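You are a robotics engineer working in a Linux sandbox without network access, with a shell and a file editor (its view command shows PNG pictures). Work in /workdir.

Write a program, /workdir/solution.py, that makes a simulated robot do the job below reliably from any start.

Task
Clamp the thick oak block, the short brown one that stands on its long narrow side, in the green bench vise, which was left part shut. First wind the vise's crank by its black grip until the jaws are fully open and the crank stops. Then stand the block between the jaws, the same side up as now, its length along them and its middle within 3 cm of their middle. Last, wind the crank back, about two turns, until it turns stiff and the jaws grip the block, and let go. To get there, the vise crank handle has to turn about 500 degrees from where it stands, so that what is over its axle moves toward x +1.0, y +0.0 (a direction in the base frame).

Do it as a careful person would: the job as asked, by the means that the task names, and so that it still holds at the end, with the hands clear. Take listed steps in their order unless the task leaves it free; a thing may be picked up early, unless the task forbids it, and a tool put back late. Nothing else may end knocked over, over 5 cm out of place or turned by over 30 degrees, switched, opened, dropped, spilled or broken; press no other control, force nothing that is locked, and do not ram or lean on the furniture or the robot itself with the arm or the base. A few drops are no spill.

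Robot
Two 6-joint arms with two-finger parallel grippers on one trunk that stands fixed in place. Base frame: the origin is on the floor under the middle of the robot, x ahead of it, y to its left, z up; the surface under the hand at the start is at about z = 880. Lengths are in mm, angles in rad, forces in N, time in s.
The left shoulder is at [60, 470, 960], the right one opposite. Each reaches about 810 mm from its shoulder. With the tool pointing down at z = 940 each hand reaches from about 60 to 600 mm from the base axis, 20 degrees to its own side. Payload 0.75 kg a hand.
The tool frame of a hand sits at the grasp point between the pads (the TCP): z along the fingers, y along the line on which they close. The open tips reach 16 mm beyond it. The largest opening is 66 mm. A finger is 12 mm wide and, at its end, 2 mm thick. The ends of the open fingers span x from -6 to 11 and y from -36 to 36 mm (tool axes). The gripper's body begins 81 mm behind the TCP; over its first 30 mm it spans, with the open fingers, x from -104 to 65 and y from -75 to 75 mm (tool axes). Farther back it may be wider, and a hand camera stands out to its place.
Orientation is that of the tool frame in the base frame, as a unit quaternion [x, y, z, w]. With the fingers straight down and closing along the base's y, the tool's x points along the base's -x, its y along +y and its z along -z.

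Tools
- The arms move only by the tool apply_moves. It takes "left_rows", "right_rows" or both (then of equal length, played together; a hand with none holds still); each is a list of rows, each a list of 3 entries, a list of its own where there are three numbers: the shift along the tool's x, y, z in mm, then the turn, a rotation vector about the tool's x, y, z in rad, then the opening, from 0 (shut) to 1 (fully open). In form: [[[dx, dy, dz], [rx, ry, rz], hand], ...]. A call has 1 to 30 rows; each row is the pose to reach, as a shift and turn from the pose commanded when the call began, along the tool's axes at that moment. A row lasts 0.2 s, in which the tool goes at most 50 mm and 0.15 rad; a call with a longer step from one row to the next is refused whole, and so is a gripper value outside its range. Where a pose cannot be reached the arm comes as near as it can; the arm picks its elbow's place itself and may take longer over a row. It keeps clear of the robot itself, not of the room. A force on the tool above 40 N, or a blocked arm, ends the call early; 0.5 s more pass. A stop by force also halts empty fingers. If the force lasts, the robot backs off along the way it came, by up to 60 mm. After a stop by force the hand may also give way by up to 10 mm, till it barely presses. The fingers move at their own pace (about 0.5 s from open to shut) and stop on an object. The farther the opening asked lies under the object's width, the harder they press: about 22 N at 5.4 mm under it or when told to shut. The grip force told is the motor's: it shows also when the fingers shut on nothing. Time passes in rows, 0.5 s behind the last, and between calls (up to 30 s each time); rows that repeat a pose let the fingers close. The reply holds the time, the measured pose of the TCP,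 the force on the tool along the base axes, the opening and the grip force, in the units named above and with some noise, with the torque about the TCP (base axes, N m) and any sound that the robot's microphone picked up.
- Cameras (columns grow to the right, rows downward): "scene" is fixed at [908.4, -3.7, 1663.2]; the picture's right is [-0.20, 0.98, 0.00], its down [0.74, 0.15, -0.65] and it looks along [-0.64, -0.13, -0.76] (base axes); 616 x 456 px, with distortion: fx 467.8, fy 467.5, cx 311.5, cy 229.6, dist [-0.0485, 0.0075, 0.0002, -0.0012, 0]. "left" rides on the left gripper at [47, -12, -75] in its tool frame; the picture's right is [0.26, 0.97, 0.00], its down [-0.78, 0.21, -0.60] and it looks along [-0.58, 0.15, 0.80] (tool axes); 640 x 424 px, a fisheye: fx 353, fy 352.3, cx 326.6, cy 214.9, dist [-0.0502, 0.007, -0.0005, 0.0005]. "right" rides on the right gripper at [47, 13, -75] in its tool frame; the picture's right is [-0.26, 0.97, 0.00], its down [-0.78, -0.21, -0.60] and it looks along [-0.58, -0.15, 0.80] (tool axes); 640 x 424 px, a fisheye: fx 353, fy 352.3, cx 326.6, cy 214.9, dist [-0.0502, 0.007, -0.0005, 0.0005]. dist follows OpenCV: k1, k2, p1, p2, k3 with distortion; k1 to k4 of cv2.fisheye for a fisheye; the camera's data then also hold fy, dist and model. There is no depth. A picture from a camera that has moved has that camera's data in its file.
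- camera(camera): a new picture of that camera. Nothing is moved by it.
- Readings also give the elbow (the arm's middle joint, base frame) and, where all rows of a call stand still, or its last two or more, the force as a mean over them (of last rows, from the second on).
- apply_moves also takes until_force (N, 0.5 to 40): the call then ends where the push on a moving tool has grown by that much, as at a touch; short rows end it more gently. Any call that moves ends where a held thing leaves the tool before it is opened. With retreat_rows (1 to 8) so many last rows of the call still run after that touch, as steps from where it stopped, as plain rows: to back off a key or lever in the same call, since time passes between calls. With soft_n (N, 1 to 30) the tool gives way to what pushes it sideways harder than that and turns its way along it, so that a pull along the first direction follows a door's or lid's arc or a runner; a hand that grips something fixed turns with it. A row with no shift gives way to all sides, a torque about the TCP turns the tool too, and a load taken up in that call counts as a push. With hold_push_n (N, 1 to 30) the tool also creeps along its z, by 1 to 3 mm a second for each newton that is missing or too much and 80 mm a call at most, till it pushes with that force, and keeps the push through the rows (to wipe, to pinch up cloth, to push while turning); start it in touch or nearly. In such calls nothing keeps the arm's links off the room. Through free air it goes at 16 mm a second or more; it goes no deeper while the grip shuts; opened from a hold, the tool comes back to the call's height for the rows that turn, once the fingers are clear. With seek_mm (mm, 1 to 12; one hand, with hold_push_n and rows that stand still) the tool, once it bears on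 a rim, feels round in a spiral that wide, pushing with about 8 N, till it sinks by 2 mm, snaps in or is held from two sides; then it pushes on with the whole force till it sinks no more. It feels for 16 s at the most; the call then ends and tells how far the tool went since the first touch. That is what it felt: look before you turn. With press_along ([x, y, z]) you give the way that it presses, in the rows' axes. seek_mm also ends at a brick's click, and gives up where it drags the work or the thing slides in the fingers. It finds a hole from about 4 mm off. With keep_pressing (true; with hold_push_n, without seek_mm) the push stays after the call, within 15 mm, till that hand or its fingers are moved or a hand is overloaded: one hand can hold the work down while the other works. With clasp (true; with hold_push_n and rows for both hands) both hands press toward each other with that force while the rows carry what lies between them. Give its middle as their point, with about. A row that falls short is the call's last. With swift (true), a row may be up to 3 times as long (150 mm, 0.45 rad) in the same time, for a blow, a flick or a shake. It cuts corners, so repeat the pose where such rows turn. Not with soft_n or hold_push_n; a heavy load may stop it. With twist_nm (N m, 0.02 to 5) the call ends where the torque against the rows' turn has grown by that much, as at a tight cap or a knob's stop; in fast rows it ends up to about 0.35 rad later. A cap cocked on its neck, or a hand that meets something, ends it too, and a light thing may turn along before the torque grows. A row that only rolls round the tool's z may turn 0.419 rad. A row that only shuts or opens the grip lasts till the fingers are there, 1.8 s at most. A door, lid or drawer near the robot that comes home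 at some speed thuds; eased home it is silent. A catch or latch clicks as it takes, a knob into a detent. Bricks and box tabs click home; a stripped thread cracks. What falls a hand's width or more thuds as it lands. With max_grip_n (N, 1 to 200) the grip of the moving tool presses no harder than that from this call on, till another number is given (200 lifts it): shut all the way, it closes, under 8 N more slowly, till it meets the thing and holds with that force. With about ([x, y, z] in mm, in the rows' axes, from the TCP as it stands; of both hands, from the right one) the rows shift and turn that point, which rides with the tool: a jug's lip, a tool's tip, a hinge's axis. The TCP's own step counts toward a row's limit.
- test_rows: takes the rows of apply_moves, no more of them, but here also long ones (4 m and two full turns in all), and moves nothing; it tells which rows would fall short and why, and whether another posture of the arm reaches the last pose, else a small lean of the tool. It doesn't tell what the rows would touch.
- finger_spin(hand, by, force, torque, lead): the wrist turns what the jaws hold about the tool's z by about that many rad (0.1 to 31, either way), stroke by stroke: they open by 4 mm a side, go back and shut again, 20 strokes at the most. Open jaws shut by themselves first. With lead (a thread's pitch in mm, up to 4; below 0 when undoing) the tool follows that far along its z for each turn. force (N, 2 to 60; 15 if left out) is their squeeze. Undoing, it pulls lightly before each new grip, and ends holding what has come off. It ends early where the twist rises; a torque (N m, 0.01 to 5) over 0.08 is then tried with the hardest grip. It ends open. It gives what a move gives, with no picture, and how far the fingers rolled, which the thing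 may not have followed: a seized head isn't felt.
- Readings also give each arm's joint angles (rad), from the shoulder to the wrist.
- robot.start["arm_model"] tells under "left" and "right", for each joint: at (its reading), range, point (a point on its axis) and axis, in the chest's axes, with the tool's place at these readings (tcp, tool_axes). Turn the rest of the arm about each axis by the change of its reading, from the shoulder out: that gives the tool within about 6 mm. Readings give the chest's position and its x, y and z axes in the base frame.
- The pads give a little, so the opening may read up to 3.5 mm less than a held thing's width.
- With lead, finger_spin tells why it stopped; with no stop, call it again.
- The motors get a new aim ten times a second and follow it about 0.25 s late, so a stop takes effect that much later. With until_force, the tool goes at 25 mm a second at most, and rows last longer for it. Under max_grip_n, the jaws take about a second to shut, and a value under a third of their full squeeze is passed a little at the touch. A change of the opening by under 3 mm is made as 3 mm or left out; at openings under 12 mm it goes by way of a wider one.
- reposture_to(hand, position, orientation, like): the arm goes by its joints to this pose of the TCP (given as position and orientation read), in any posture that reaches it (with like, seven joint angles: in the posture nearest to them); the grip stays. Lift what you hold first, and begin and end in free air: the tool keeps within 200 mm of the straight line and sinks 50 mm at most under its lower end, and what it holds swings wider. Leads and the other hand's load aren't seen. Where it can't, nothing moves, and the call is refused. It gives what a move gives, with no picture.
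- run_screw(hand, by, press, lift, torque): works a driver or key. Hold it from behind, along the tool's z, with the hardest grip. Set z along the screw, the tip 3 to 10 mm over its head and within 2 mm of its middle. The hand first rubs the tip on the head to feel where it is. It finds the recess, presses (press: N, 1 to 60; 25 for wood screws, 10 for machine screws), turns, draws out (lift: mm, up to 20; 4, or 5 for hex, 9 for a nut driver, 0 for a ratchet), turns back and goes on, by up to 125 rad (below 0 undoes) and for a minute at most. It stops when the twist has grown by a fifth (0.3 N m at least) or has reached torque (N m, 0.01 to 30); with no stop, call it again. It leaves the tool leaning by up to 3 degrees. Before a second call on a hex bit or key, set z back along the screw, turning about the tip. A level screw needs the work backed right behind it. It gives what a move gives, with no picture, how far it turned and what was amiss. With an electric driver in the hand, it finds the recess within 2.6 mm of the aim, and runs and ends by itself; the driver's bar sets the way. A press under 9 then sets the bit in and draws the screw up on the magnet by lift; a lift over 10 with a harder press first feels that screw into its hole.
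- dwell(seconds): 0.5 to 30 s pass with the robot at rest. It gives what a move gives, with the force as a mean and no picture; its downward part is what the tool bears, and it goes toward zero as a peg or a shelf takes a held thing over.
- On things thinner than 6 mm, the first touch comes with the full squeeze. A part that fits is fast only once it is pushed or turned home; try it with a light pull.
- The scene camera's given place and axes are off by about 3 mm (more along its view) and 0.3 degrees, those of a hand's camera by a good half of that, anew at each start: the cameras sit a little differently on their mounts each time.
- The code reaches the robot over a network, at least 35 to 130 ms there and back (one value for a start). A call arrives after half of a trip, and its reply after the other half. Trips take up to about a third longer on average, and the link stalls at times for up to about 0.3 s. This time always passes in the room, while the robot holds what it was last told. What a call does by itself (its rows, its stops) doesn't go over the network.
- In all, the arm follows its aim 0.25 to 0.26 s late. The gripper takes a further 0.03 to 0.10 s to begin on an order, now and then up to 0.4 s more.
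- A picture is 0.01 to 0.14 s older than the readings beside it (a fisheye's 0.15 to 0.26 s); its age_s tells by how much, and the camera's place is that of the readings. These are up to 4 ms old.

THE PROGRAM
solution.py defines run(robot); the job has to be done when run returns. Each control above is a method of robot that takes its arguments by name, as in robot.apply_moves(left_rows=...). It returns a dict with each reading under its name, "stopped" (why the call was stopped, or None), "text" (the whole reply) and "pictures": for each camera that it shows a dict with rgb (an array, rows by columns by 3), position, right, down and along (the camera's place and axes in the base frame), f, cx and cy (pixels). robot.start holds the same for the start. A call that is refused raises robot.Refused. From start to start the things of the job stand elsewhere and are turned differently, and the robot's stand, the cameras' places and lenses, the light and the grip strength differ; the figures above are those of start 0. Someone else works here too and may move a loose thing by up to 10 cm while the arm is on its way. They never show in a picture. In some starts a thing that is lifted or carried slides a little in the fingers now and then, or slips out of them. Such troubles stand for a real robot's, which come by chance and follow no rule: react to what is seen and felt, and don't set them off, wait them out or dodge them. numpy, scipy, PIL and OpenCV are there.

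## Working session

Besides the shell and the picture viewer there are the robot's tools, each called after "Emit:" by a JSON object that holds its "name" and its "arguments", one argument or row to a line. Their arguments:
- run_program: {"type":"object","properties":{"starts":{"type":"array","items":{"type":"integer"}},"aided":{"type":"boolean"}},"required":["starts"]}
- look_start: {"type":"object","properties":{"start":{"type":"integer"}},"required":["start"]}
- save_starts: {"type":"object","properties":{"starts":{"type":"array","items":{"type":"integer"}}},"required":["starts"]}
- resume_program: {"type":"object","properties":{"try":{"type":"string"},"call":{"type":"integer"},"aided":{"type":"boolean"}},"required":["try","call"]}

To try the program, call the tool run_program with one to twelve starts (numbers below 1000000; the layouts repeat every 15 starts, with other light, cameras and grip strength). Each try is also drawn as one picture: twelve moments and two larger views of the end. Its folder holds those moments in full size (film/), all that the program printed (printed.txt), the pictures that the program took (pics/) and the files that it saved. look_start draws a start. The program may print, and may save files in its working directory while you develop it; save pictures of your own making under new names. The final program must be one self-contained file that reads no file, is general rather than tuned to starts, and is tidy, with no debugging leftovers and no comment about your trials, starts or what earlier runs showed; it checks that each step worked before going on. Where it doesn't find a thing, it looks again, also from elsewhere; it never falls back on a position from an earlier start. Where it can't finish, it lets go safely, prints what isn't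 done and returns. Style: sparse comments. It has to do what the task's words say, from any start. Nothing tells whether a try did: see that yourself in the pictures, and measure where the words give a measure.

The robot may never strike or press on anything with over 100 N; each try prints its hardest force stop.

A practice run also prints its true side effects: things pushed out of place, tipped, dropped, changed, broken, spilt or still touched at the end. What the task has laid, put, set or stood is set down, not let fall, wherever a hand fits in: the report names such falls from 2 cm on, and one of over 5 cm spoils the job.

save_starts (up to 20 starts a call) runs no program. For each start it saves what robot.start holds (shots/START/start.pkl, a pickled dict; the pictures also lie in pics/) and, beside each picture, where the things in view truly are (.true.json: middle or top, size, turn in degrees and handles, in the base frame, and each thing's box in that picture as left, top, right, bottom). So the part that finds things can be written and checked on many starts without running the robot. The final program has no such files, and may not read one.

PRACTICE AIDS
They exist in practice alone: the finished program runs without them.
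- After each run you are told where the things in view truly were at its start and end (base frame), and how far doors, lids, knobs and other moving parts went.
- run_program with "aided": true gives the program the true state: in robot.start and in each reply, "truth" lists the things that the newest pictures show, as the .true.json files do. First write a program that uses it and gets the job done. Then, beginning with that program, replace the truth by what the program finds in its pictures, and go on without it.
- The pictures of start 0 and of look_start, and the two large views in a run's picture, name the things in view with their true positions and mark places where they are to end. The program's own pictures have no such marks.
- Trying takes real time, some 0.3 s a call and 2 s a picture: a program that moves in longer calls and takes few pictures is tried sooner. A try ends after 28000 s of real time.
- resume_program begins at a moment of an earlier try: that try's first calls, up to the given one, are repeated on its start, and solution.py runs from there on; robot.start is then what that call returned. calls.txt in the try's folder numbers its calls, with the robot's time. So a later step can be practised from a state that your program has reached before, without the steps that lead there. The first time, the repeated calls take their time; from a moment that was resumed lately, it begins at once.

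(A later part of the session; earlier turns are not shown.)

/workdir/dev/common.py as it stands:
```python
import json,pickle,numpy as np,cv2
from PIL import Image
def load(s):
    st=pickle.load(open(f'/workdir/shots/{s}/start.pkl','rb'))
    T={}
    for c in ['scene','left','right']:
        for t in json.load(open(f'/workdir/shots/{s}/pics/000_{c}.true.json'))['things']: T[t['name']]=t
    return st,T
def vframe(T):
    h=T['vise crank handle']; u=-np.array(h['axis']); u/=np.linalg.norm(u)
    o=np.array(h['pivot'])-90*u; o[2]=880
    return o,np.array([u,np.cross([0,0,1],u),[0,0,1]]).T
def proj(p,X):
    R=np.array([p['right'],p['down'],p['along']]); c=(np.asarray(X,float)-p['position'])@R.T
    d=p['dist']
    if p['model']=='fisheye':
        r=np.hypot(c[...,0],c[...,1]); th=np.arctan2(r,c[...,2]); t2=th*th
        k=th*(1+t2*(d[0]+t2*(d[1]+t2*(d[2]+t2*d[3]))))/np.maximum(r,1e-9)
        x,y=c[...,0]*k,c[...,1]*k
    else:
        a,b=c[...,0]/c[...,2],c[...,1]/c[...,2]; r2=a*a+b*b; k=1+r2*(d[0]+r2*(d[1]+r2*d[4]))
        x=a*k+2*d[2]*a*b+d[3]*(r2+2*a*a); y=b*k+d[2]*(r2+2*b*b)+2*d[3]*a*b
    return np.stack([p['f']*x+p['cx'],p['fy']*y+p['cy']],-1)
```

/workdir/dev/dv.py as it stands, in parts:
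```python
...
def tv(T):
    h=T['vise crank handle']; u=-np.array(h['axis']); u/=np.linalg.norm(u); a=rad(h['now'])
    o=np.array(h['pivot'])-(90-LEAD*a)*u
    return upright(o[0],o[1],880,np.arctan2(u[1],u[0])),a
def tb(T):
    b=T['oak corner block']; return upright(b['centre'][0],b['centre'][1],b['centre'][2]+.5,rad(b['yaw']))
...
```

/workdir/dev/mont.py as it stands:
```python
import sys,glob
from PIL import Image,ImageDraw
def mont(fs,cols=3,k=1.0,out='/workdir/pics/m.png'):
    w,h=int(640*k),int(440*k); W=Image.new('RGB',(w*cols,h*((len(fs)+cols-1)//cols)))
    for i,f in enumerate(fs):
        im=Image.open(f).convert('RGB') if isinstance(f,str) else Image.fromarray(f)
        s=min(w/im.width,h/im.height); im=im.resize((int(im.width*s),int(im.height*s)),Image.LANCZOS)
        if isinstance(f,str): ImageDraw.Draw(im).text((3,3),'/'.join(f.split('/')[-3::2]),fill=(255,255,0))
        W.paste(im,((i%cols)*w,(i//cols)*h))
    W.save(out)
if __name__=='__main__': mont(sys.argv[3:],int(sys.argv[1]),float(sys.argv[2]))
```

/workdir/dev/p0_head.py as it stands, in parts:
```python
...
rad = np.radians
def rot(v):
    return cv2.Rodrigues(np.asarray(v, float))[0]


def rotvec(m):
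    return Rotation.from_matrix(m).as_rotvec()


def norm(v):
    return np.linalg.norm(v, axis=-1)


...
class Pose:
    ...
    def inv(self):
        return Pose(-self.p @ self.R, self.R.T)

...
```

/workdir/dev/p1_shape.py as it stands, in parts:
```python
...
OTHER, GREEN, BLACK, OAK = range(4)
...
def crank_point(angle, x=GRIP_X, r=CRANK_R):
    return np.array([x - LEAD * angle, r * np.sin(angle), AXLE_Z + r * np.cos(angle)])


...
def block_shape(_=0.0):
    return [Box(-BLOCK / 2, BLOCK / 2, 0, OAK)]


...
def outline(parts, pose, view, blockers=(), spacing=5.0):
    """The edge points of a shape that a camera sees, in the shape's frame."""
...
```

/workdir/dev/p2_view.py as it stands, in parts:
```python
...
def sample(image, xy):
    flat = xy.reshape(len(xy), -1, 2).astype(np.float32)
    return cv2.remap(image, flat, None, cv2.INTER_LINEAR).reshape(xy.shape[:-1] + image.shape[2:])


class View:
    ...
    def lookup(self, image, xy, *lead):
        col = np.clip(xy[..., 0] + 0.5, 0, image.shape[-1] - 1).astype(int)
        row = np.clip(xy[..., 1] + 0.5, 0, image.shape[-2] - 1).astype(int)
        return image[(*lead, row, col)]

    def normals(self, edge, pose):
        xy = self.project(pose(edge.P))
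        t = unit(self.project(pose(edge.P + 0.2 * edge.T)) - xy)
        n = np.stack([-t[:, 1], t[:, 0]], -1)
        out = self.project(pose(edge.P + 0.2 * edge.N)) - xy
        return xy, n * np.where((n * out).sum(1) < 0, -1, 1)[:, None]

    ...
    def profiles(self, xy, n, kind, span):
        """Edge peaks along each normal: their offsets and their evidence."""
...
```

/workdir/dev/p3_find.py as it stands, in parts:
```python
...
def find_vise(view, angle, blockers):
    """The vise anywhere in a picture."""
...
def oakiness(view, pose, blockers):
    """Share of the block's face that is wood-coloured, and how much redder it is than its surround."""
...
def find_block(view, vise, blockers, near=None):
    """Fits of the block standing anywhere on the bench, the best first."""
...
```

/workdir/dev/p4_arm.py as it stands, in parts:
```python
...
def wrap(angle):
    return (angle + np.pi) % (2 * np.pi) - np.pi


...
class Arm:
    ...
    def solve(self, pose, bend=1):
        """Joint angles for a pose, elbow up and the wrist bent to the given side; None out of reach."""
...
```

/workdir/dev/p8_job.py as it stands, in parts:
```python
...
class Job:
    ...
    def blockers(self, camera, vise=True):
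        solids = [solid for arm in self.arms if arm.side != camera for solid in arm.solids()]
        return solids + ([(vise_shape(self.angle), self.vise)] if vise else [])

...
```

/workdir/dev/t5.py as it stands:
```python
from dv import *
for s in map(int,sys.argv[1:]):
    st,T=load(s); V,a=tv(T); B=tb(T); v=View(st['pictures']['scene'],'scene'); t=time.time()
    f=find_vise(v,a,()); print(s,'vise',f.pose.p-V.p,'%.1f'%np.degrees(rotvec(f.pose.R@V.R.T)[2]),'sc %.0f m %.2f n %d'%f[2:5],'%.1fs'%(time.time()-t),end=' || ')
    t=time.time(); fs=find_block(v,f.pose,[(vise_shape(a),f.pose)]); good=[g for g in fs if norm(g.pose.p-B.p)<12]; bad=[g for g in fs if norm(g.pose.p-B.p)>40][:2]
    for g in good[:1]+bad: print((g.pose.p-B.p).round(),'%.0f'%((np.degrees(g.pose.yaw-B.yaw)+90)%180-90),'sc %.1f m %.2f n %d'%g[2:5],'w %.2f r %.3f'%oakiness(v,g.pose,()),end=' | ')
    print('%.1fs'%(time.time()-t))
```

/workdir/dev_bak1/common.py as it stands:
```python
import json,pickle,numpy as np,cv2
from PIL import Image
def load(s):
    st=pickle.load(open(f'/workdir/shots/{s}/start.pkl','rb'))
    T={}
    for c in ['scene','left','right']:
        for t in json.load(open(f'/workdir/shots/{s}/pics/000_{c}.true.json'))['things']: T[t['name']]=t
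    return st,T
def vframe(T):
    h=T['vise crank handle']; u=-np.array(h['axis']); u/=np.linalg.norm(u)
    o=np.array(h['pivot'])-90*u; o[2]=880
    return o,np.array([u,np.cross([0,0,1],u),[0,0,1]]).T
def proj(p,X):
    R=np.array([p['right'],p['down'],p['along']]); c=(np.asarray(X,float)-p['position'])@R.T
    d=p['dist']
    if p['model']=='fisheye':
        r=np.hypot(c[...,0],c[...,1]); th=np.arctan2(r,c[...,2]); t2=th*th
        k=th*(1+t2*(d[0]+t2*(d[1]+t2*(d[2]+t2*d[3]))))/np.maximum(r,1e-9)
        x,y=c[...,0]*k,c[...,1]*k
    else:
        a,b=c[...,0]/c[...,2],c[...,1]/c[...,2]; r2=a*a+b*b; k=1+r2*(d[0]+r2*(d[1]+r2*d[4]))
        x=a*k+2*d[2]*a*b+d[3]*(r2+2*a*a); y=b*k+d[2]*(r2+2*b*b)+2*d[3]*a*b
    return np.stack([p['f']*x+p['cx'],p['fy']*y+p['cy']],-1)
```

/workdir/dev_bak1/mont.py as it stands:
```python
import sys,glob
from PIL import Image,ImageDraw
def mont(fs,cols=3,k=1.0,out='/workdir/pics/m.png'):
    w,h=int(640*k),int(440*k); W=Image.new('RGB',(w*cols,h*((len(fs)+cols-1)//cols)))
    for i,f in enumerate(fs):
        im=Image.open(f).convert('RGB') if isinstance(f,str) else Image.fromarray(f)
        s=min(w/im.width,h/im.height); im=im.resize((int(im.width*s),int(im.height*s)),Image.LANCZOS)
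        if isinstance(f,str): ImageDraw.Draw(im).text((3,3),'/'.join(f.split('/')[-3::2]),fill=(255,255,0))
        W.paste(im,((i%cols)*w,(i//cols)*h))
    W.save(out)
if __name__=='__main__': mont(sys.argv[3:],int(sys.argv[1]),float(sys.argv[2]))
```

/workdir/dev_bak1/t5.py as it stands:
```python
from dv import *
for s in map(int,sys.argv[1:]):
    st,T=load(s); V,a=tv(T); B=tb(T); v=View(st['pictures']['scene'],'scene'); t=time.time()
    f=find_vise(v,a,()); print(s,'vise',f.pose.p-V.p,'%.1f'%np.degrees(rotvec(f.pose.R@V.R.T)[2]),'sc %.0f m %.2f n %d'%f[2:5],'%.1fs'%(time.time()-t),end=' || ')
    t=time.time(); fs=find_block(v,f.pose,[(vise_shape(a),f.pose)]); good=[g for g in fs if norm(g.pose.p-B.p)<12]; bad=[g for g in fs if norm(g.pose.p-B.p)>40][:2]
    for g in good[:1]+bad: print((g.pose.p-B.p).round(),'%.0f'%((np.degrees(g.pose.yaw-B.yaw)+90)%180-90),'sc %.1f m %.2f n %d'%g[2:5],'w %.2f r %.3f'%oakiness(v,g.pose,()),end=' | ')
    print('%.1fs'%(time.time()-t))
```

```bash
cd /workdir/dev; cat > t15.py <<'E'
from dv import *
import re
class Rb: pass
np.set_printoptions(precision=1,linewidth=220)
for run in sys.argv[1:]:
    s=int(run.split('start')[1]); st,T=load(s); V,a=tv(T); rb=Rb(); rb.start=st; L=Arm(rb,'left')
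    rows=[]
    for l in open(run+'/printed.txt'):
        m=re.match(r'\s+sight (\d+) m (\S+) .*ang (\S+) .*err \[(.*?)\] \[(.*?)\]',l)
        if not m or float(m[2])<.35: continue
        k=pickle.load(open(run+'/k%03d_left.pkl'%int(m[1]),'rb')); P=Pose(*k['arms']['left'][:2]); q=k['arms']['left'][2]; vise=Pose(*k['vise'])
        e=np.array(m[4].split(),float); D=rot(rad(np.array(m[5].split(),float))); g=crank_point(rad(float(m[3])))
        seen=Pose(vise(g)+e-D@vise.R@g,D@vise.R); true=V*seen.inv()*P
        rows.append((P,true,q))
    for z in (0,-100,-200,-300):
        d=np.array([t([0,0,z])-p([0,0,z]) for p,t,q in rows]); print(run,z,d.mean(0),d.std(0))
    # joint offsets
    dq=np.array([L.solve(t,np.sign(q[4]))-L.solve(p,np.sign(q[4])) for p,t,q in rows]); 
    for r,d in zip(rows,dq): print('   ',r[2],np.degrees(d),r[1]([0,0,-200])-r[0]([0,0,-200]),np.degrees(rotvec(r[1].R@r[0].R.T)))
E
python3 t15.py ../runs/008_start13 ../runs/008_start1 ../runs/007_start0
```

```text
../runs/008_start13 0 [-17.2  -6.2 -15.6] [3.4 2.6 2.5]
../runs/008_start13 -100 [-15.5  -7.9  -8.3] [1.6 1.5 1.4]
../runs/008_start13 -200 [-13.9  -9.5  -1. ] [1.2 0.9 0.9]
../runs/008_start13 -300 [-12.2 -11.1   6.3] [3.  1.6 1.8]
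    [ 0.7  0.3  2.2  1.8  0.7 -2.4] [ 2.7 -0.7  1.1 -2.4 -4.1 -1.5] [-13.9  -8.5   0.5] [ 4.3 -3.4 -2.9]
    [ 0.8  0.5  1.9  1.9  0.7 -2.4] [ 2.4 -0.3  0.7 -3.3 -3.4 -0.7] [-13.7  -8.8  -0.3] [ 4.2 -3.1 -2.9]
    [ 0.7  0.3  1.9  2.1  0.9 -2.6] [ 2.2 -0.4  1.3 -2.4 -2.7 -2. ] [-13.3  -7.6  -2.8] [ 4.1 -2.7 -2.1]
    [ 0.7  0.6  1.7  1.9  0.6 -2.7] [ 2.3 -0.7  1.6 -2.  -3.4 -1.9] [-15.8 -10.   -1.4] [ 4.5 -2.5 -1.7]
    [ 0.8  0.5  1.9  1.8  0.7 -2.2] [ 2.4 -0.2  0.5 -3.2 -3.5 -1. ] [-13.3  -9.4  -0.7] [ 4.  -3.5 -2.9]
    [ 0.7  0.2  1.9  1.8  0.7 -2.3] [ 2.5 -0.6  1.  -2.9 -3.7 -1.3] [-14.2  -9.   -0.6] [ 4.2 -3.4 -1.5]
    [ 0.7  0.4  1.6  1.6  0.9 -1.7] [ 2.4 -0.8  1.4 -3.  -3.9 -1.3] [-15.5 -10.2  -0.9] [ 3.7 -3.7 -0.5]
    [ 0.4  0.7  1.6  1.8  1.8 -0.2] [ 1.5 -0.7  1.8 -4.3 -2.6 -1.6] [-10.8  -7.9  -1.4] [ 4.5 -2.  -1.9]
    [ 0.7  0.8  1.7  1.8  1.5 -0.9] [ 2.1 -0.6  1.1 -3.7 -4.3 -1.5] [-13.5 -10.    0.7] [ 4.3 -4.1 -2.1]
    [ 0.6  0.9  1.4  1.9  1.3 -0.9] [ 1.9 -0.7  2.1 -3.1 -3.1 -1.1] [-14.3  -9.9  -1.6] [ 4.7 -1.4 -1.9]
    [ 0.7  0.8  1.7  1.9  1.6 -0.7] [ 2.1 -0.4  0.9 -3.6 -3.7 -1.4] [-13.3  -9.6  -0.3] [ 4.2 -3.4 -2.3]
    [ 0.6  0.9  1.5  2.   1.3 -0.9] [ 1.9 -0.5  1.5 -3.4 -3.  -0.7] [-13.1 -10.1  -1.2] [ 4.7 -1.4 -2.5]
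    [ 0.5  0.9  1.   1.4  1.4 -0.9] [ 1.7 -1.3  3.1 -3.2 -3.7 -1.3] [-13.9 -10.6  -2.6] [ 3.7 -2.4  0.4]
    [ 0.6  0.6  1.3  1.6  1.3 -0.9] [ 1.9 -1.   1.9 -3.4 -3.6 -1.8] [-13.9 -11.   -0.8] [ 3.7 -3.4 -0.2]
    [ 0.8  0.4  1.7  1.6  0.9 -1.7] [ 2.4 -0.6  1.4 -2.6 -4.  -1.4] [-15.9  -9.6  -1.7] [ 3.4 -3.7 -0.4]
../runs/008_start1 0 [ 6.6  7.7 -3. ] [2.9 2.4 1.1]
../runs/008_start1 -100 [ 4.1  6.3 -1.6] [1.8 1.2 2. ]
../runs/008_start1 -200 [ 1.7  5.  -0.2] [2.1 1.4 3.3]
../runs/008_start1 -300 [-0.8  3.6  1.3] [3.4 2.7 4.8]
    [ 1.6 -0.7  2.9  1.7 -0.7 -1.3] [-2.5 -2.2  0.4  2.8  2.8 -2.3] [4.  4.8 2.1] [-0.8  2.5  0.6]
    [ 1.3 -0.1  2.9  0.7 -0.8 -0.4] [-2.2 -1.   0.8 -0.8  1.9  1.4] [3.8 5.2 1.2] [-0.1  2.   1.8]
    [ 2.3  0.2  2.9  1.7 -1.8 -2.2] [1.1 2.2 0.9 3.4 0.5 4.6] [ 1.5  5.5 -5.5] [-1.2  0.8  1.3]
    [ 1.6 -0.   2.8  1.1 -1.6 -2.4] [-1.6 -1.1  0.9  0.1  1.6  1.2] [4.3 4.7 1.4] [-0.4  1.9  1. ]
    [ 1.2 -0.   2.9  1.1 -1.3 -1.6] [-1.4 -0.8  0.4  0.8  1.9  1.1] [2.2 3.3 1.4] [-1.5  2.   1.9]
    [ 0.9 -0.1  2.9  0.2 -0.5 -0.2] [-1.9 -1.   0.3 -0.   2.1  1.1] [1.9 4.3 1.8] [0.1 1.7 2.5]
    [ 1.  -0.7  2.6 -2.6 -0.7  3. ] [-2.  -1.   3.1  5.9  5.  -5.6] [ -1.1   9.4 -13. ] [-3.8 -1.3  2.5]
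    [-0.3  0.1  2.9 -1.8 -1.6  1.7] [-1.6 -1.  -0.3  0.4  1.2  2.1] [0.7 3.7 2.3] [1.4 0.9 2.3]
    [-0.1 -0.4  3.  -1.8 -1.3  1.8] [-1.9  0.4 -0.4  0.2  0.8  0.6] [1.4 3.6 0.5] [0.5 0.5 2.8]
    [ 0.6 -0.1  2.9 -1.  -1.1  1.5] [-2.4 -0.9  0.  -1.1  1.5  2.1] [2.5 4.7 1.9] [1.1 1.1 2.5]
    [ 0.7 -0.1  2.9 -0.7 -0.7  0.8] [-2.2 -1.   0.1 -1.   2.2  1.7] [2.5 4.4 2.1] [1.2 0.9 2.7]
    [ 0.1 -0.2  2.9 -0.9 -0.9  0.5] [-2.4  0.5 -0.  -0.4  0.4  1.7] [ 1.1  5.  -0.9] [-0.6  1.8  2.8]
    [ 0.4 -0.1  3.  -0.8 -1.5  2.1] [-2.7  0.5  0.1 -0.7 -0.   0.8] [ 1.6  5.1 -1.2] [0.2 1.2 1.9]
    [ 0.6 -0.   2.9 -0.8 -0.9  1.1] [-2.9 -0.3 -0.1 -1.8  1.1  1.6] [4.1 5.5 0.8] [0.9 0.9 2.2]
    [ 0.4 -0.3  2.9 -0.5 -0.5  0. ] [-1.2 -0.5  0.4  1.6  1.3  0.3] [-1.2  3.4 -0. ] [-0.1  1.3  3.1]
    [ 0.6 -0.7  2.9 -0.2 -0.5 -0.2] [-3.9  0.2  0.5 -4.2 -0.5  5.4] [ 2.4  6.1 -2.4] [-1.2  2.1  2. ]
    [-0.1 -0.   2.9 -1.7 -1.5  1.7] [-2.2 -0.2 -0.5 -0.4  1.   1.7] [1.9 5.  1.2] [1.  1.  2.2]
    [ 0.6  0.1  2.9 -1.  -1.4  1.7] [-2.6 -0.4  0.  -1.   1.4  1.1] [2.9 5.4 0.9] [1.3 0.8 1.9]
    [ 0.6  0.   2.9 -0.9 -1.1  1.3] [-3.  -0.3 -0.2 -2.   1.4  1.2] [4.8 5.8 0.9] [1.3 0.6 1.8]
    [ 0.6 -0.   2.9 -0.7 -0.7  0.8] [-1.2 -0.9  0.1  0.9  2.1  1.1] [1.2 2.8 2.1] [0.9 0.9 3.1]
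    [-0.6  0.1  2.7 -1.9 -1.6  1.8] [-2.3  0.4 -0.1  0.3  0.9  1. ] [-3.9  6.9 -1.1] [0.3 1.3 3. ]
    [-0.1  0.1  2.6 -1.5 -1.4  1.8] [-1.3 -0.2  0.3  1.4  1.4  1.2] [-2.   4.6  0.2] [0.4 1.4 3.3]
../runs/007_start0 0 [-5.2  0.9 -2.6] [1.5 1.8 0.7]
../runs/007_start0 -100 [-3.5  0.2 -2. ] [1.7 1.7 0.9]
../runs/007_start0 -200 [-1.8 -0.5 -1.3] [2.3 1.7 1.3]
../runs/007_start0 -300 [-0.1 -1.2 -0.6] [3.  1.9 1.8]
    [ 0.7  0.3  2.2  1.8  0.7 -2.5] [ 0.2 -0.1  0.  -1.   0.  -0.2] [-1.1 -0.9  0.4] [ 0.4 -0.6 -1.1]
    [ 0.8  0.3  1.9  2.   0.8 -2.5] [ 0.   0.3  0.6 -0.   1.4 -0.9] [-1.2  0.9 -4.2] [-0.3 -0.2 -1.2]
    [ 0.6  0.6  1.6  1.8  0.8 -2.5] [ 0.4 -0.6  2.1  2.2 -0.4 -2.5] [-7.6  1.7 -3.5] [ 0.1 -0.2  0.5]
    [ 0.8  0.3  1.8  1.3  0.7 -1.6] [ 0.1 -0.1  0.2 -0.5  0.5 -0.2] [-0.8  0.  -0.5] [ 0.4 -0.1 -0.8]
    [ 0.4  0.7  1.6  1.8  1.8 -0.2] [-0.5  0.   0.2 -1.9  1.6  0.1] [ 0.9  3.9 -1.3] [ 0.4 -0.1 -1.9]
    [ 0.6  0.9  1.4  1.9  1.3 -0.5] [ 0.4 -0.4  0.9 -0.9  0.1  0.2] [-4.1 -1.3 -0.3] [ 0.8  0.3 -1. ]
    [ 0.7  0.7  1.5  1.9  1.6 -0.2] [ 0.3  0.1  0.4 -0.8  1.1 -0.2] [-2.4 -1.1 -2.4] [-0.  -0.1 -1.5]
    [ 0.6  0.9  1.4  1.9  1.3 -0.4] [ 0.4 -0.5  1.  -1.   0.   0.3] [-4.2 -1.   0.3] [ 0.9  0.3 -1. ]
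    [ 0.7  0.5  1.5  1.4  1.3 -0.8] [ 0.2 -0.1  0.4 -0.8  0.5  0.1] [-1.5 -0.5 -1.1] [ 0.7  0.1 -0.9]
    [ 0.7  0.5  1.6  1.5  1.2 -0.9] [ 0.1  0.5 -0.8 -1.3  1.1  1.3] [ 1.3 -2.6 -0.5] [ 0.9  0.6 -1.4]
    [ 0.7  0.5  1.6  1.5  1.3 -0.8] [ 0.3  0.3 -0.1 -0.8  0.7  0.8] [-0.8 -2.  -1.4] [ 0.7  0.6 -1.1]
    [ 0.7  0.5  1.6  1.5  1.3 -0.9] [ 0.2  0.1  0.1 -1.1  0.7  0.4] [-1.2 -1.2 -1.3] [ 0.8  0.2 -1.2]
    [ 0.7  0.5  1.6  1.5  1.3 -0.9] [ 0.2  0.3 -0.3 -1.   0.7  0.8] [-0.3 -2.3 -1. ] [ 0.8  0.4 -1.2]
```

```bash
cd /workdir/dev; python3 mont.py 3 1.0 $(for s in 1 3 4 8 10 14; do echo ../shots/$s/pics/000_scene.png; done); (OMP_NUM_THREADS=1 python3 t5.py 0 1 2 3 4 5 6 7 8 9 > a.txt & OMP_NUM_THREADS=1 python3 t5.py 10 11 12 13 14 15 16 17 18 19 > b.txt; wait); cat a.txt b.txt
```

```text
0 vise [ 2.2 -9.1  0.3] 0.3 sc 54 m 0.39 n 201 2.5s || [ 2. -8. -0.] 0 sc 26.9 m 0.52 n 67 w 1.00 r 0.004 | [-89. 118.   0.] 11 sc 17.2 m 0.39 n 65 w 1.00 r -0.025 | [ 112. -150.   -0.] 3 sc 15.5 m 0.42 n 54 w 1.00 r 0.002 | 2.4s
1 vise [ 0.1  1.2 -0.5] 0.3 sc 36 m 0.33 n 171 2.2s || [-242. -497.   -2.] -85 sc 12.6 m 0.44 n 39 w 1.00 r 0.059 | [-246.   88.   -1.] -2 sc 11.0 m 0.36 n 48 w 1.00 r 0.044 | 3.3s
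2 vise [-2.9 -0.5  3.4] -0.4 sc 52 m 0.45 n 164 2.3s || [-3. -1.  1.] 0 sc 20.5 m 0.47 n 59 w 0.90 r 0.047 | [55.  3.  0.] 5 sc 10.4 m 0.30 n 63 w 0.98 r 0.053 | [68.  4.  3.] 6 sc 9.2 m 0.28 n 65 w 0.97 r 0.045 | 2.1s
3 vise [-1.5  4.5 -0.1] 0.1 sc 39 m 0.30 n 221 2.5s || [-5.  3.  3.] 1 sc 7.8 m 0.33 n 38 w 0.83 r 0.064 | [  85. -201.    1.] -1 sc 11.6 m 0.35 n 51 w 1.00 r 0.002 | [ 106. -201.   -1.] -2 sc 10.3 m 0.32 n 51 w 1.00 r 0.003 | 2.2s
4 vise [ 8.7 -8.5 -2.1] -0.1 sc 61 m 0.46 n 182 2.3s || [-19. -37.  -2.] 1 sc 11.2 m 0.36 n 51 w 0.99 r 0.031 | [43. 27.  0.] 3 sc 9.0 m 0.30 n 52 w 0.99 r 0.061 | 2.5s
5 vise [ 0.7 -1.8  1.9] -0.2 sc 71 m 0.47 n 200 2.5s || [ 0. -4. -1.] 0 sc 27.1 m 0.49 n 74 w 1.00 r 0.082 | [23. 73. -1.] 0 sc 15.1 m 0.34 n 70 w 1.00 r -0.082 | [-74. 111.   1.] 14 sc 14.3 m 0.43 n 51 w 1.00 r 0.044 | 2.7s
6 vise [-3.2  1.5 -0. ] 0.6 sc 60 m 0.47 n 173 2.4s || [-0.  2. -0.] 0 sc 27.4 m 0.54 n 65 w 1.00 r 0.061 | [-32. 138.  -0.] 0 sc 16.7 m 0.48 n 46 w 1.00 r -0.006 | [ 54. 138.  -1.] 1 sc 15.8 m 0.48 n 44 w 1.00 r -0.006 | 2.6s
7 vise [-6.2 -4.8 -2.1] -0.2 sc 74 m 0.47 n 211 2.5s || [-5. -6. -0.] -0 sc 24.4 m 0.56 n 56 w 1.00 r 0.004 | [152.  75.  -0.] -1 sc 10.3 m 0.34 n 47 w 1.00 r -0.019 | [-337.   -2.   -0.] 90 sc 9.7 m 0.38 n 37 w 0.72 r 0.003 | 2.3s
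8 vise [-2.3 -8.  -2.1] 0.3 sc 51 m 0.42 n 169 2.2s || [-1. -6.  0.] 1 sc 23.6 m 0.55 n 55 w 1.00 r 0.062 | [ 34. 163.  -1.] 19 sc 12.7 m 0.35 n 55 w 1.00 r 0.029 | [32. 62.  1.] -0 sc 10.4 m 0.31 n 55 w 1.00 r 0.028 | 1.9s
9 vise [-4.2  2.4 -0.1] -0.1 sc 63 m 0.45 n 189 2.5s || [-3.  2. -1.] 0 sc 27.8 m 0.52 n 70 w 1.00 r -0.008 | [-52.   2.  -0.] -0 sc 17.5 m 0.38 n 67 w 0.99 r -0.033 | [-16.  44.  -1.] 6 sc 13.9 m 0.40 n 51 w 0.99 r 0.027 | 2.0s
10 vise [11.5  0.1 -1.9] 0.1 sc 50 m 0.39 n 182 2.4s || [11.  0. -0.] 1 sc 21.5 m 0.49 n 58 w 1.00 r 0.071 | [-62. 123.  -0.] 8 sc 17.3 m 0.42 n 58 w 1.00 r 0.006 | [ 34. 127.  -1.] 9 sc 16.6 m 0.40 n 60 w 1.00 r 0.034 | 2.7s
11 vise [-3.6 -6.  -6.6] -0.0 sc 81 m 0.47 n 236 2.6s || [-253. -314.    1.] 90 sc 16.8 m 0.37 n 69 w 1.00 r 0.000 | [-275. -292.    2.] -89 sc 12.1 m 0.31 n 68 w 1.00 r -0.004 | 3.0s
12 vise [-4.8  0.5 -0.5] -0.0 sc 54 m 0.40 n 196 2.4s || [-4.  0. -1.] 0 sc 28.6 m 0.53 n 70 w 1.00 r 0.045 | [ 33. 148.  -1.] -0 sc 17.5 m 0.36 n 73 w 1.00 r 0.002 | [-23. 149.  -1.] 1 sc 16.6 m 0.36 n 70 w 1.00 r -0.003 | 2.6s
13 vise [ 6.8 -2.3 -0.3] 0.1 sc 60 m 0.45 n 187 2.4s || [ 6. -1. -2.] 1 sc 23.6 m 0.46 n 70 w 1.00 r 0.097 | [-19. 141.  -0.] 10 sc 16.8 m 0.36 n 70 w 0.99 r 0.048 | [-85. 129.   0.] 10 sc 15.5 m 0.44 n 48 w 1.00 r 0.009 | 2.8s
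14 vise [-0.  -1.2  0.1] -0.1 sc 74 m 0.44 n 231 2.4s || [-0. -4.  0.] -1 sc 11.7 m 0.38 n 47 w 0.99 r 0.100 | [ 139. -210.    2.] -1 sc 9.3 m 0.32 n 51 w 1.00 r 0.000 | [-250. -331.    1.] 90 sc 7.8 m 0.24 n 71 w 0.97 r 0.000 | 2.5s
15 vise [-7.2 -3.5  1.2] 0.0 sc 66 m 0.47 n 188 2.4s || [-5. -4.  0.] 0 sc 25.4 m 0.53 n 63 w 1.00 r 0.022 | [-40.  -3.   1.] -2 sc 15.1 m 0.39 n 63 w 1.00 r -0.007 | [-27.  97.   0.] 1 sc 15.1 m 0.45 n 46 w 1.00 r -0.004 | 2.5s
16 vise [-2.2 -0.1  0.7] 0.3 sc 88 m 0.50 n 233 2.5s || [-2. -2.  1.] 0 sc 17.7 m 0.50 n 48 w 1.00 r 0.112 | [ 101. -187.    1.] 2 sc 10.7 m 0.33 n 51 w 1.00 r -0.004 | [-335. -435.   -1.] 90 sc 10.7 m 0.46 n 33 w 1.00 r 0.055 | 2.6s
17 vise [-2.1 -3.4  0. ] 0.4 sc 55 m 0.47 n 156 2.4s || [-0. -2. -0.] 1 sc 24.1 m 0.54 n 57 w 1.00 r 0.095 | [ 78. 123.   1.] -3 sc 15.9 m 0.39 n 60 w 1.00 r 0.004 | [-19. 121.   2.] 2 sc 13.8 m 0.37 n 57 w 1.00 r -0.006 | 2.9s
18 vise [-3.   0.3  1.3] 0.5 sc 63 m 0.36 n 265 3.0s || [-4. -1.  2.] 2 sc 12.4 m 0.45 n 38 w 0.67 r 0.053 | [-299.  119.   -1.] 0 sc 11.6 m 0.31 n 64 w 0.96 r -0.017 | [83.  1.  1.] 1 sc 9.8 m 0.31 n 53 w 0.96 r 0.027 | 2.1s
19 vise [-2.7 -6.8 -1.8] 0.3 sc 67 m 0.45 n 201 2.9s || [-2. -6.  0.] 0 sc 23.3 m 0.52 n 60 w 1.00 r 0.017 | [-67.  12.   0.] -0 sc 12.3 m 0.35 n 57 w 0.99 r 0.003 | [-105.  -26.   -0.] 0 sc 10.9 m 0.33 n 55 w 0.99 r 0.007 | 2.3s
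```

View /workdir/pics/m.png

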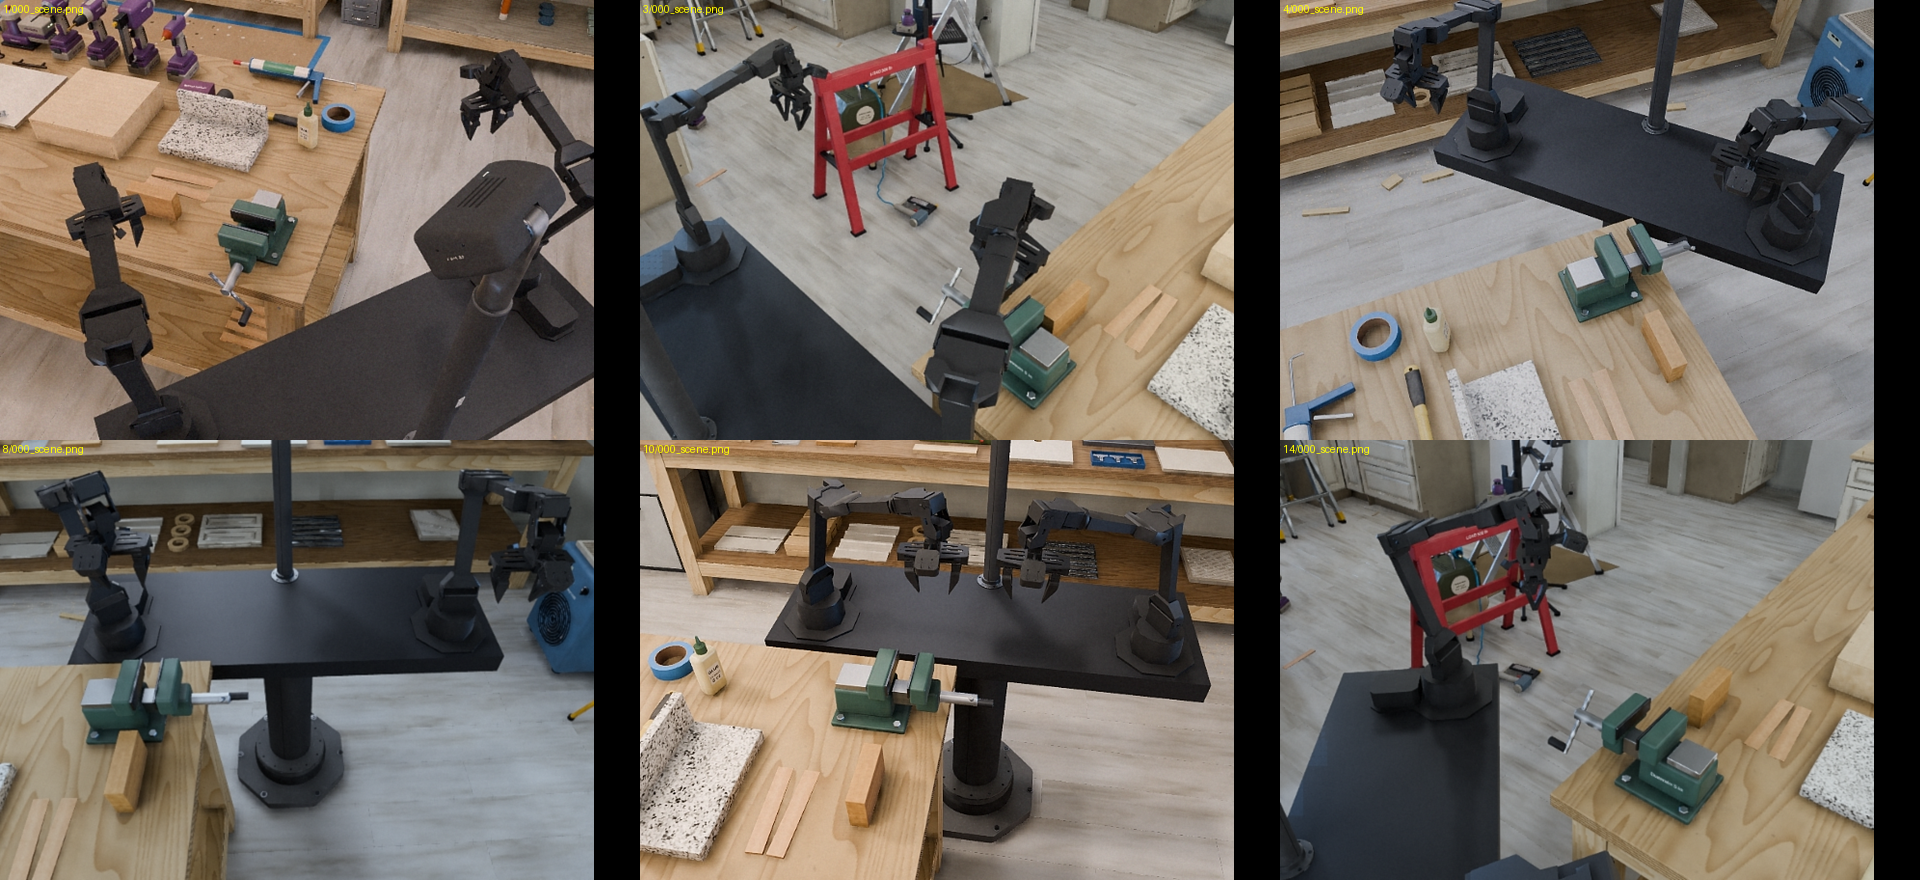

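Emit:
{"name": "save_starts", "arguments": {
  "starts": [20,21,22,23,24,25,26,27,28,29,30,31,32,33,34,35,36,37,38,39]
}}

```text
shots/20: start.pkl, pics/000_scene.true.json, pics/000_right.true.json, pics/000_left.true.json
shots/21: start.pkl, pics/000_scene.true.json, pics/000_right.true.json, pics/000_left.true.json
shots/22: start.pkl, pics/000_scene.true.json, pics/000_right.true.json, pics/000_left.true.json
shots/23: start.pkl, pics/000_scene.true.json, pics/000_right.true.json, pics/000_left.true.json
shots/24: start.pkl, pics/000_scene.true.json, pics/000_right.true.json, pics/000_left.true.json
shots/25: start.pkl, pics/000_scene.true.json, pics/000_right.true.json, pics/000_left.true.json
shots/26: start.pkl, pics/000_scene.true.json, pics/000_right.true.json, pics/000_left.true.json
shots/27: start.pkl, pics/000_scene.true.json, pics/000_right.true.json, pics/000_left.true.json
shots/28: start.pkl, pics/000_scene.true.json, pics/000_right.true.json, pics/000_left.true.json
shots/29: start.pkl, pics/000_scene.true.json, pics/000_right.true.json, pics/000_left.true.json
shots/30: start.pkl, pics/000_scene.true.json, pics/000_right.true.json, pics/000_left.true.json
shots/31: start.pkl, pics/000_scene.true.json, pics/000_right.true.json, pics/000_left.true.json
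shots/32: start.pkl, pics/000_scene.true.json, pics/000_right.true.json, pics/000_left.true.json
shots/33: start.pkl, pics/000_scene.true.json, pics/000_right.true.json, pics/000_left.true.json
shots/34: start.pkl, pics/000_scene.true.json, pics/000_right.true.json, pics/000_left.true.json
shots/35: start.pkl, pics/000_scene.true.json, pics/000_right.true.json, pics/000_left.true.json
shots/36: start.pkl, pics/000_scene.true.json, pics/000_right.true.json, pics/000_left.true.json
shots/37: start.pkl, pics/000_scene.true.json, pics/000_right.true.json, pics/000_left.true.json
shots/38: start.pkl, pics/000_scene.true.json, pics/000_right.true.json, pics/000_left.true.json
shots/39: start.pkl, pics/000_scene.true.json, pics/000_right.true.json, pics/000_left.true.json
```

```bash
cd /workdir/dev; cat common.py; cat > t16.py <<'E'
from dv import *
class Rb: pass
out=[]
def feats(view,fit,bl):
    e=outline(block_shape(),fit.pose,view,bl); xy,n=view.normals(e,fit.pose); use=view.lookup(view.free,xy)>0
    off,ev=view.profiles(xy[use],n[use],e.kind[use],5); m=(ev*np.exp(-.5*(off/1.5)**2)).max(1)
    P=e.P[use]; T=e.T[use]; key=np.round(P*(np.abs(T)<.5)).astype(int); ids=np.unique(key,axis=0,return_inverse=True)[1].ravel()
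    per=[(m[ids==i].mean(),(ids==i).sum(),int(e.kind[use][ids==i][0]),int(np.abs(T[ids==i][0]).argmax())) for i in range(ids.max()+1)]
    im=cv2.GaussianBlur(view.rgb.astype(np.float32),(0,0),1.); L=np.log(im+8)
    b=e.kind[use]==OAK
    ins=sample(L,(xy[use]-3*n[use])[:,None])[:,0][b]; outs=sample(L,(xy[use]+3*n[use])[:,None])[:,0][b]
    return per,ins,outs
for s in map(int,sys.argv[2:]):
    st,T=load(s); V,a=tv(T); B=tb(T); rb=Rb(); rb.start=st; j=Job(rb); v=View(st['pictures']['scene'],'scene')
    f=find_vise(v,a,j.blockers('scene',False)); j.vise=f.pose; bl=j.blockers('scene')
    fs=find_block(v,f.pose,bl); Bs=f.pose*V.inv()*B
    for g in fs:
        if g.count>12: out.append((s,g.pose.p-Bs.p,(np.degrees(g.pose.yaw-Bs.yaw)+90)%180-90,g.score,g.match,g.count,oakiness(v,g.pose,bl),*feats(v,g,bl),g.pose.p))
    print(s,f.pose.p-V.p,'%.1f'%np.degrees(wrap(f.pose.yaw-V.yaw)),'%.0f %.2f %d'%f[2:5],flush=True)
pickle.dump(out,open(sys.argv[1],'wb'))
E
OMP_NUM_THREADS=1 python3 t16.py /tmp/fa.pkl $(seq 0 19) > a.txt & OMP_NUM_THREADS=1 python3 t16.py /tmp/fb.pkl $(seq 20 39) > b.txt; wait; paste a.txt b.txt
```

```text
import json,pickle,numpy as np,cv2
from PIL import Image
def load(s):
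    st=pickle.load(open(f'/workdir/shots/{s}/start.pkl','rb'))
    T={}
    for c in ['scene','left','right']:
        for t in json.load(open(f'/workdir/shots/{s}/pics/000_{c}.true.json'))['things']: T[t['name']]=t
    return st,T
def vframe(T):
    h=T['vise crank handle']; u=-np.array(h['axis']); u/=np.linalg.norm(u)
    o=np.array(h['pivot'])-90*u; o[2]=880
    return o,np.array([u,np.cross([0,0,1],u),[0,0,1]]).T
def proj(p,X):
    R=np.array([p['right'],p['down'],p['along']]); c=(np.asarray(X,float)-p['position'])@R.T
    d=p['dist']
    if p['model']=='fisheye':
        r=np.hypot(c[...,0],c[...,1]); th=np.arctan2(r,c[...,2]); t2=th*th
        k=th*(1+t2*(d[0]+t2*(d[1]+t2*(d[2]+t2*d[3]))))/np.maximum(r,1e-9)
        x,y=c[...,0]*k,c[...,1]*k
    else:
        a,b=c[...,0]/c[...,2],c[...,1]/c[...,2]; r2=a*a+b*b; k=1+r2*(d[0]+r2*(d[1]+r2*d[4]))
        x=a*k+2*d[2]*a*b+d[3]*(r2+2*a*a); y=b*k+d[2]*(r2+2*b*b)+2*d[3]*a*b
    return np.stack([p['f']*x+p['cx'],p['fy']*y+p['cy']],-1)
0 [ 2.2 -9.1  0.3] 0.3 54 0.39 201	20 [-0.4 -0.2 -0.1] 0.2 68 0.46 201
1 [ 0.1  1.2 -0.5] 0.3 36 0.33 171	21 [ 2.4 -4.2 -1.7] 0.0 43 0.36 181
2 [-2.9 -0.5  3.4] -0.4 52 0.45 164	22 [ 1.7  0.3 -0.1] 0.0 60 0.44 190
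3 [-1.6  4.6  0.1] 0.1 44 0.49 119	23 [-2.6  2.2 -1. ] -0.0 63 0.44 196
4 [ 8.7 -8.5 -2.1] -0.1 61 0.46 182	24 [ 2.3 -5.1 -3.2] -0.3 73 0.45 219
5 [ 0.7 -1.8  1.9] -0.2 71 0.47 200	25 [-1.5 -2.7  2.4] 0.1 78 0.45 236
6 [-3.2  1.5 -0. ] 0.6 60 0.47 173	26 [ 1.9  8.  -1.2] -0.3 58 0.47 165
7 [-6.2 -4.8 -2.1] -0.2 74 0.47 211	27 [ 4.4  8.2 -2.8] 0.5 55 0.35 240
8 [-2.3 -8.  -2.1] 0.3 51 0.42 169	28 [-5.6 -7.1 -0.3] 0.0 49 0.41 169
9 [-4.2  2.4 -0.1] -0.1 63 0.45 189	29 [-2.1  1.7  0.2] 0.5 53 0.44 169
10 [11.5  0.1 -1.9] 0.1 50 0.39 182	30 [ 0.9  1.6 -0.2] -0.1 69 0.47 198
11 [-3.6 -6.  -6.6] -0.0 81 0.47 236	31 [-15.    0.3  -0.1] -0.2 50 0.43 161
12 [-4.8  0.5 -0.5] -0.0 54 0.40 196	32 [-3.6 -2.9 -1.8] -0.2 50 0.42 167
13 [ 6.8 -2.3 -0.3] 0.1 60 0.45 187	33 [-2.1 -2.4  0.7] 0.2 56 0.41 194
14 [-0.  -1.2  0.1] -0.1 74 0.44 231	34 [  1.2 -20.4   6. ] -0.4 25 0.42 113
15 [-7.2 -3.5  1.2] 0.0 66 0.47 188	35 [ 1.8 -1.4  0.2] 0.1 98 0.48 273
16 [-2.2 -0.1  0.7] 0.3 88 0.50 233	36 [-6.9  1.3  1.5] -0.1 56 0.42 184
17 [-2.1 -3.4  0. ] 0.4 55 0.47 156	37 [-3.4  2.6  0.4] -0.2 64 0.47 185
18 [-3.   0.2  1.3] 0.5 67 0.42 224	38 [ 1.5  4.4 -4. ] 0.1 41 0.36 174
19 [-2.7 -6.8 -1.8] 0.3 67 0.45 201	39 [-3.2  6.6  5.6] -0.3 53 0.45 169
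```

```bash
cd /workdir/dev; cat > t17.py <<'E'
import pickle,numpy as np
np.set_printoptions(precision=2,suppress=True,linewidth=220)
D=pickle.load(open('/tmp/fa.pkl','rb'))+pickle.load(open('/tmp/fb.pkl','rb'))
def sc(d,mode):
    s,dp,dy,score,match,count,oak,per,ins,outs,p=d
    m=np.array([e[0] for e in per if e[1]>=2]); 
    if len(m)<3: return -9
    rb=np.median((ins[:,0]-ins[:,2])-(outs[:,0]-outs[:,2])) if len(ins) else 0
    if mode==0: return score
    if mode==1: return m.mean()
    if mode==2: return np.minimum(m,.4).mean()
    if mode==3: return np.sum(np.minimum(m,.45)-.2)
    if mode==4: return np.sum(np.minimum(m,.45)-.2)+3*np.clip(rb,-.2,.2)
    if mode==5: return rb
    if mode==6: return np.sum(np.minimum(m,.55)-.22)+3*np.clip(rb,-.2,.2)+score/30
for mode in range(7):
    r=[]
    for s in range(40):
        C=[d for d in D if d[0]==s and d[6][0]>.6]; g=[sc(d,mode) for d in C if np.linalg.norm(d[1])<12 and abs(d[2])<8]; b=[sc(d,mode) for d in C if np.linalg.norm(d[1])>40]
        r.append((max(g,default=np.nan),max(b,default=-9)))
    r=np.array(r); print(mode,'fail',[s for s in range(40) if not r[s,0]>r[s,1]],'true',np.nanpercentile(r[:,0],[0,10,50]),'false',np.percentile(r[:,1],[50,90,100]))
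    if mode==6: print(r.T)
E
python3 t17.py; python3 mont.py 3 1.0 $(for s in 11 31 34 26 29 38; do echo ../shots/$s/pics/000_scene.png; done)
```

```text
0 fail [1, 3, 11, 18, 34] true [ 7.84 17.9  23.82] false [14.8  17.51 21.12]
1 fail [1, 11, 18, 34] true [0.35 0.43 0.5 ] false [0.37 0.43 0.49]
2 fail [1, 11, 18, 34] true [0.33 0.36 0.38] false [0.28 0.33 0.38]
3 fail [1, 11, 18, 34] true [1.03 1.51 1.83] false [0.72 1.   1.26]
4 fail [1, 11, 18, 34] true [1.34 1.72 2.08] false [0.93 1.33 1.74]
5 fail [0, 1, 2, 5, 6, 7, 8, 9, 11, 12, 13, 15, 17, 18, 19, 20, 22, 24, 25, 26, 27, 28, 29, 30, 31, 32, 34, 35, 36, 37, 38, 39] true [-0.08  0.01  0.07] false [0.14 0.26 0.6 ]
6 fail [1, 11, 18, 34] true [1.67 2.51 3.14] false [1.34 1.76 2.29]
[[2.66  nan 2.61 1.67 3.35 3.12 3.31 2.96 3.22 2.98 3.22  nan 3.44 3.2  2.54 3.18 3.21 3.28  nan 2.72 3.15 3.13 3.39 3.04 2.81 3.2  3.6  2.37 2.95 2.34 3.03 2.94 2.48 3.81  nan 3.31 2.82 3.31 3.4  3.4 ]
 [1.75 2.29 1.15 0.83 0.87 1.65 1.22 1.06 1.7  1.97 1.78 1.55 1.08 1.6  0.63 1.48 1.29 1.62 0.96 1.12 1.35 1.15 1.48 1.03 0.8  1.53 1.36 1.27 1.   1.74 1.67 1.45 1.33 1.18 0.83 0.72 1.33 1.5  2.15 1.7 ]]
```

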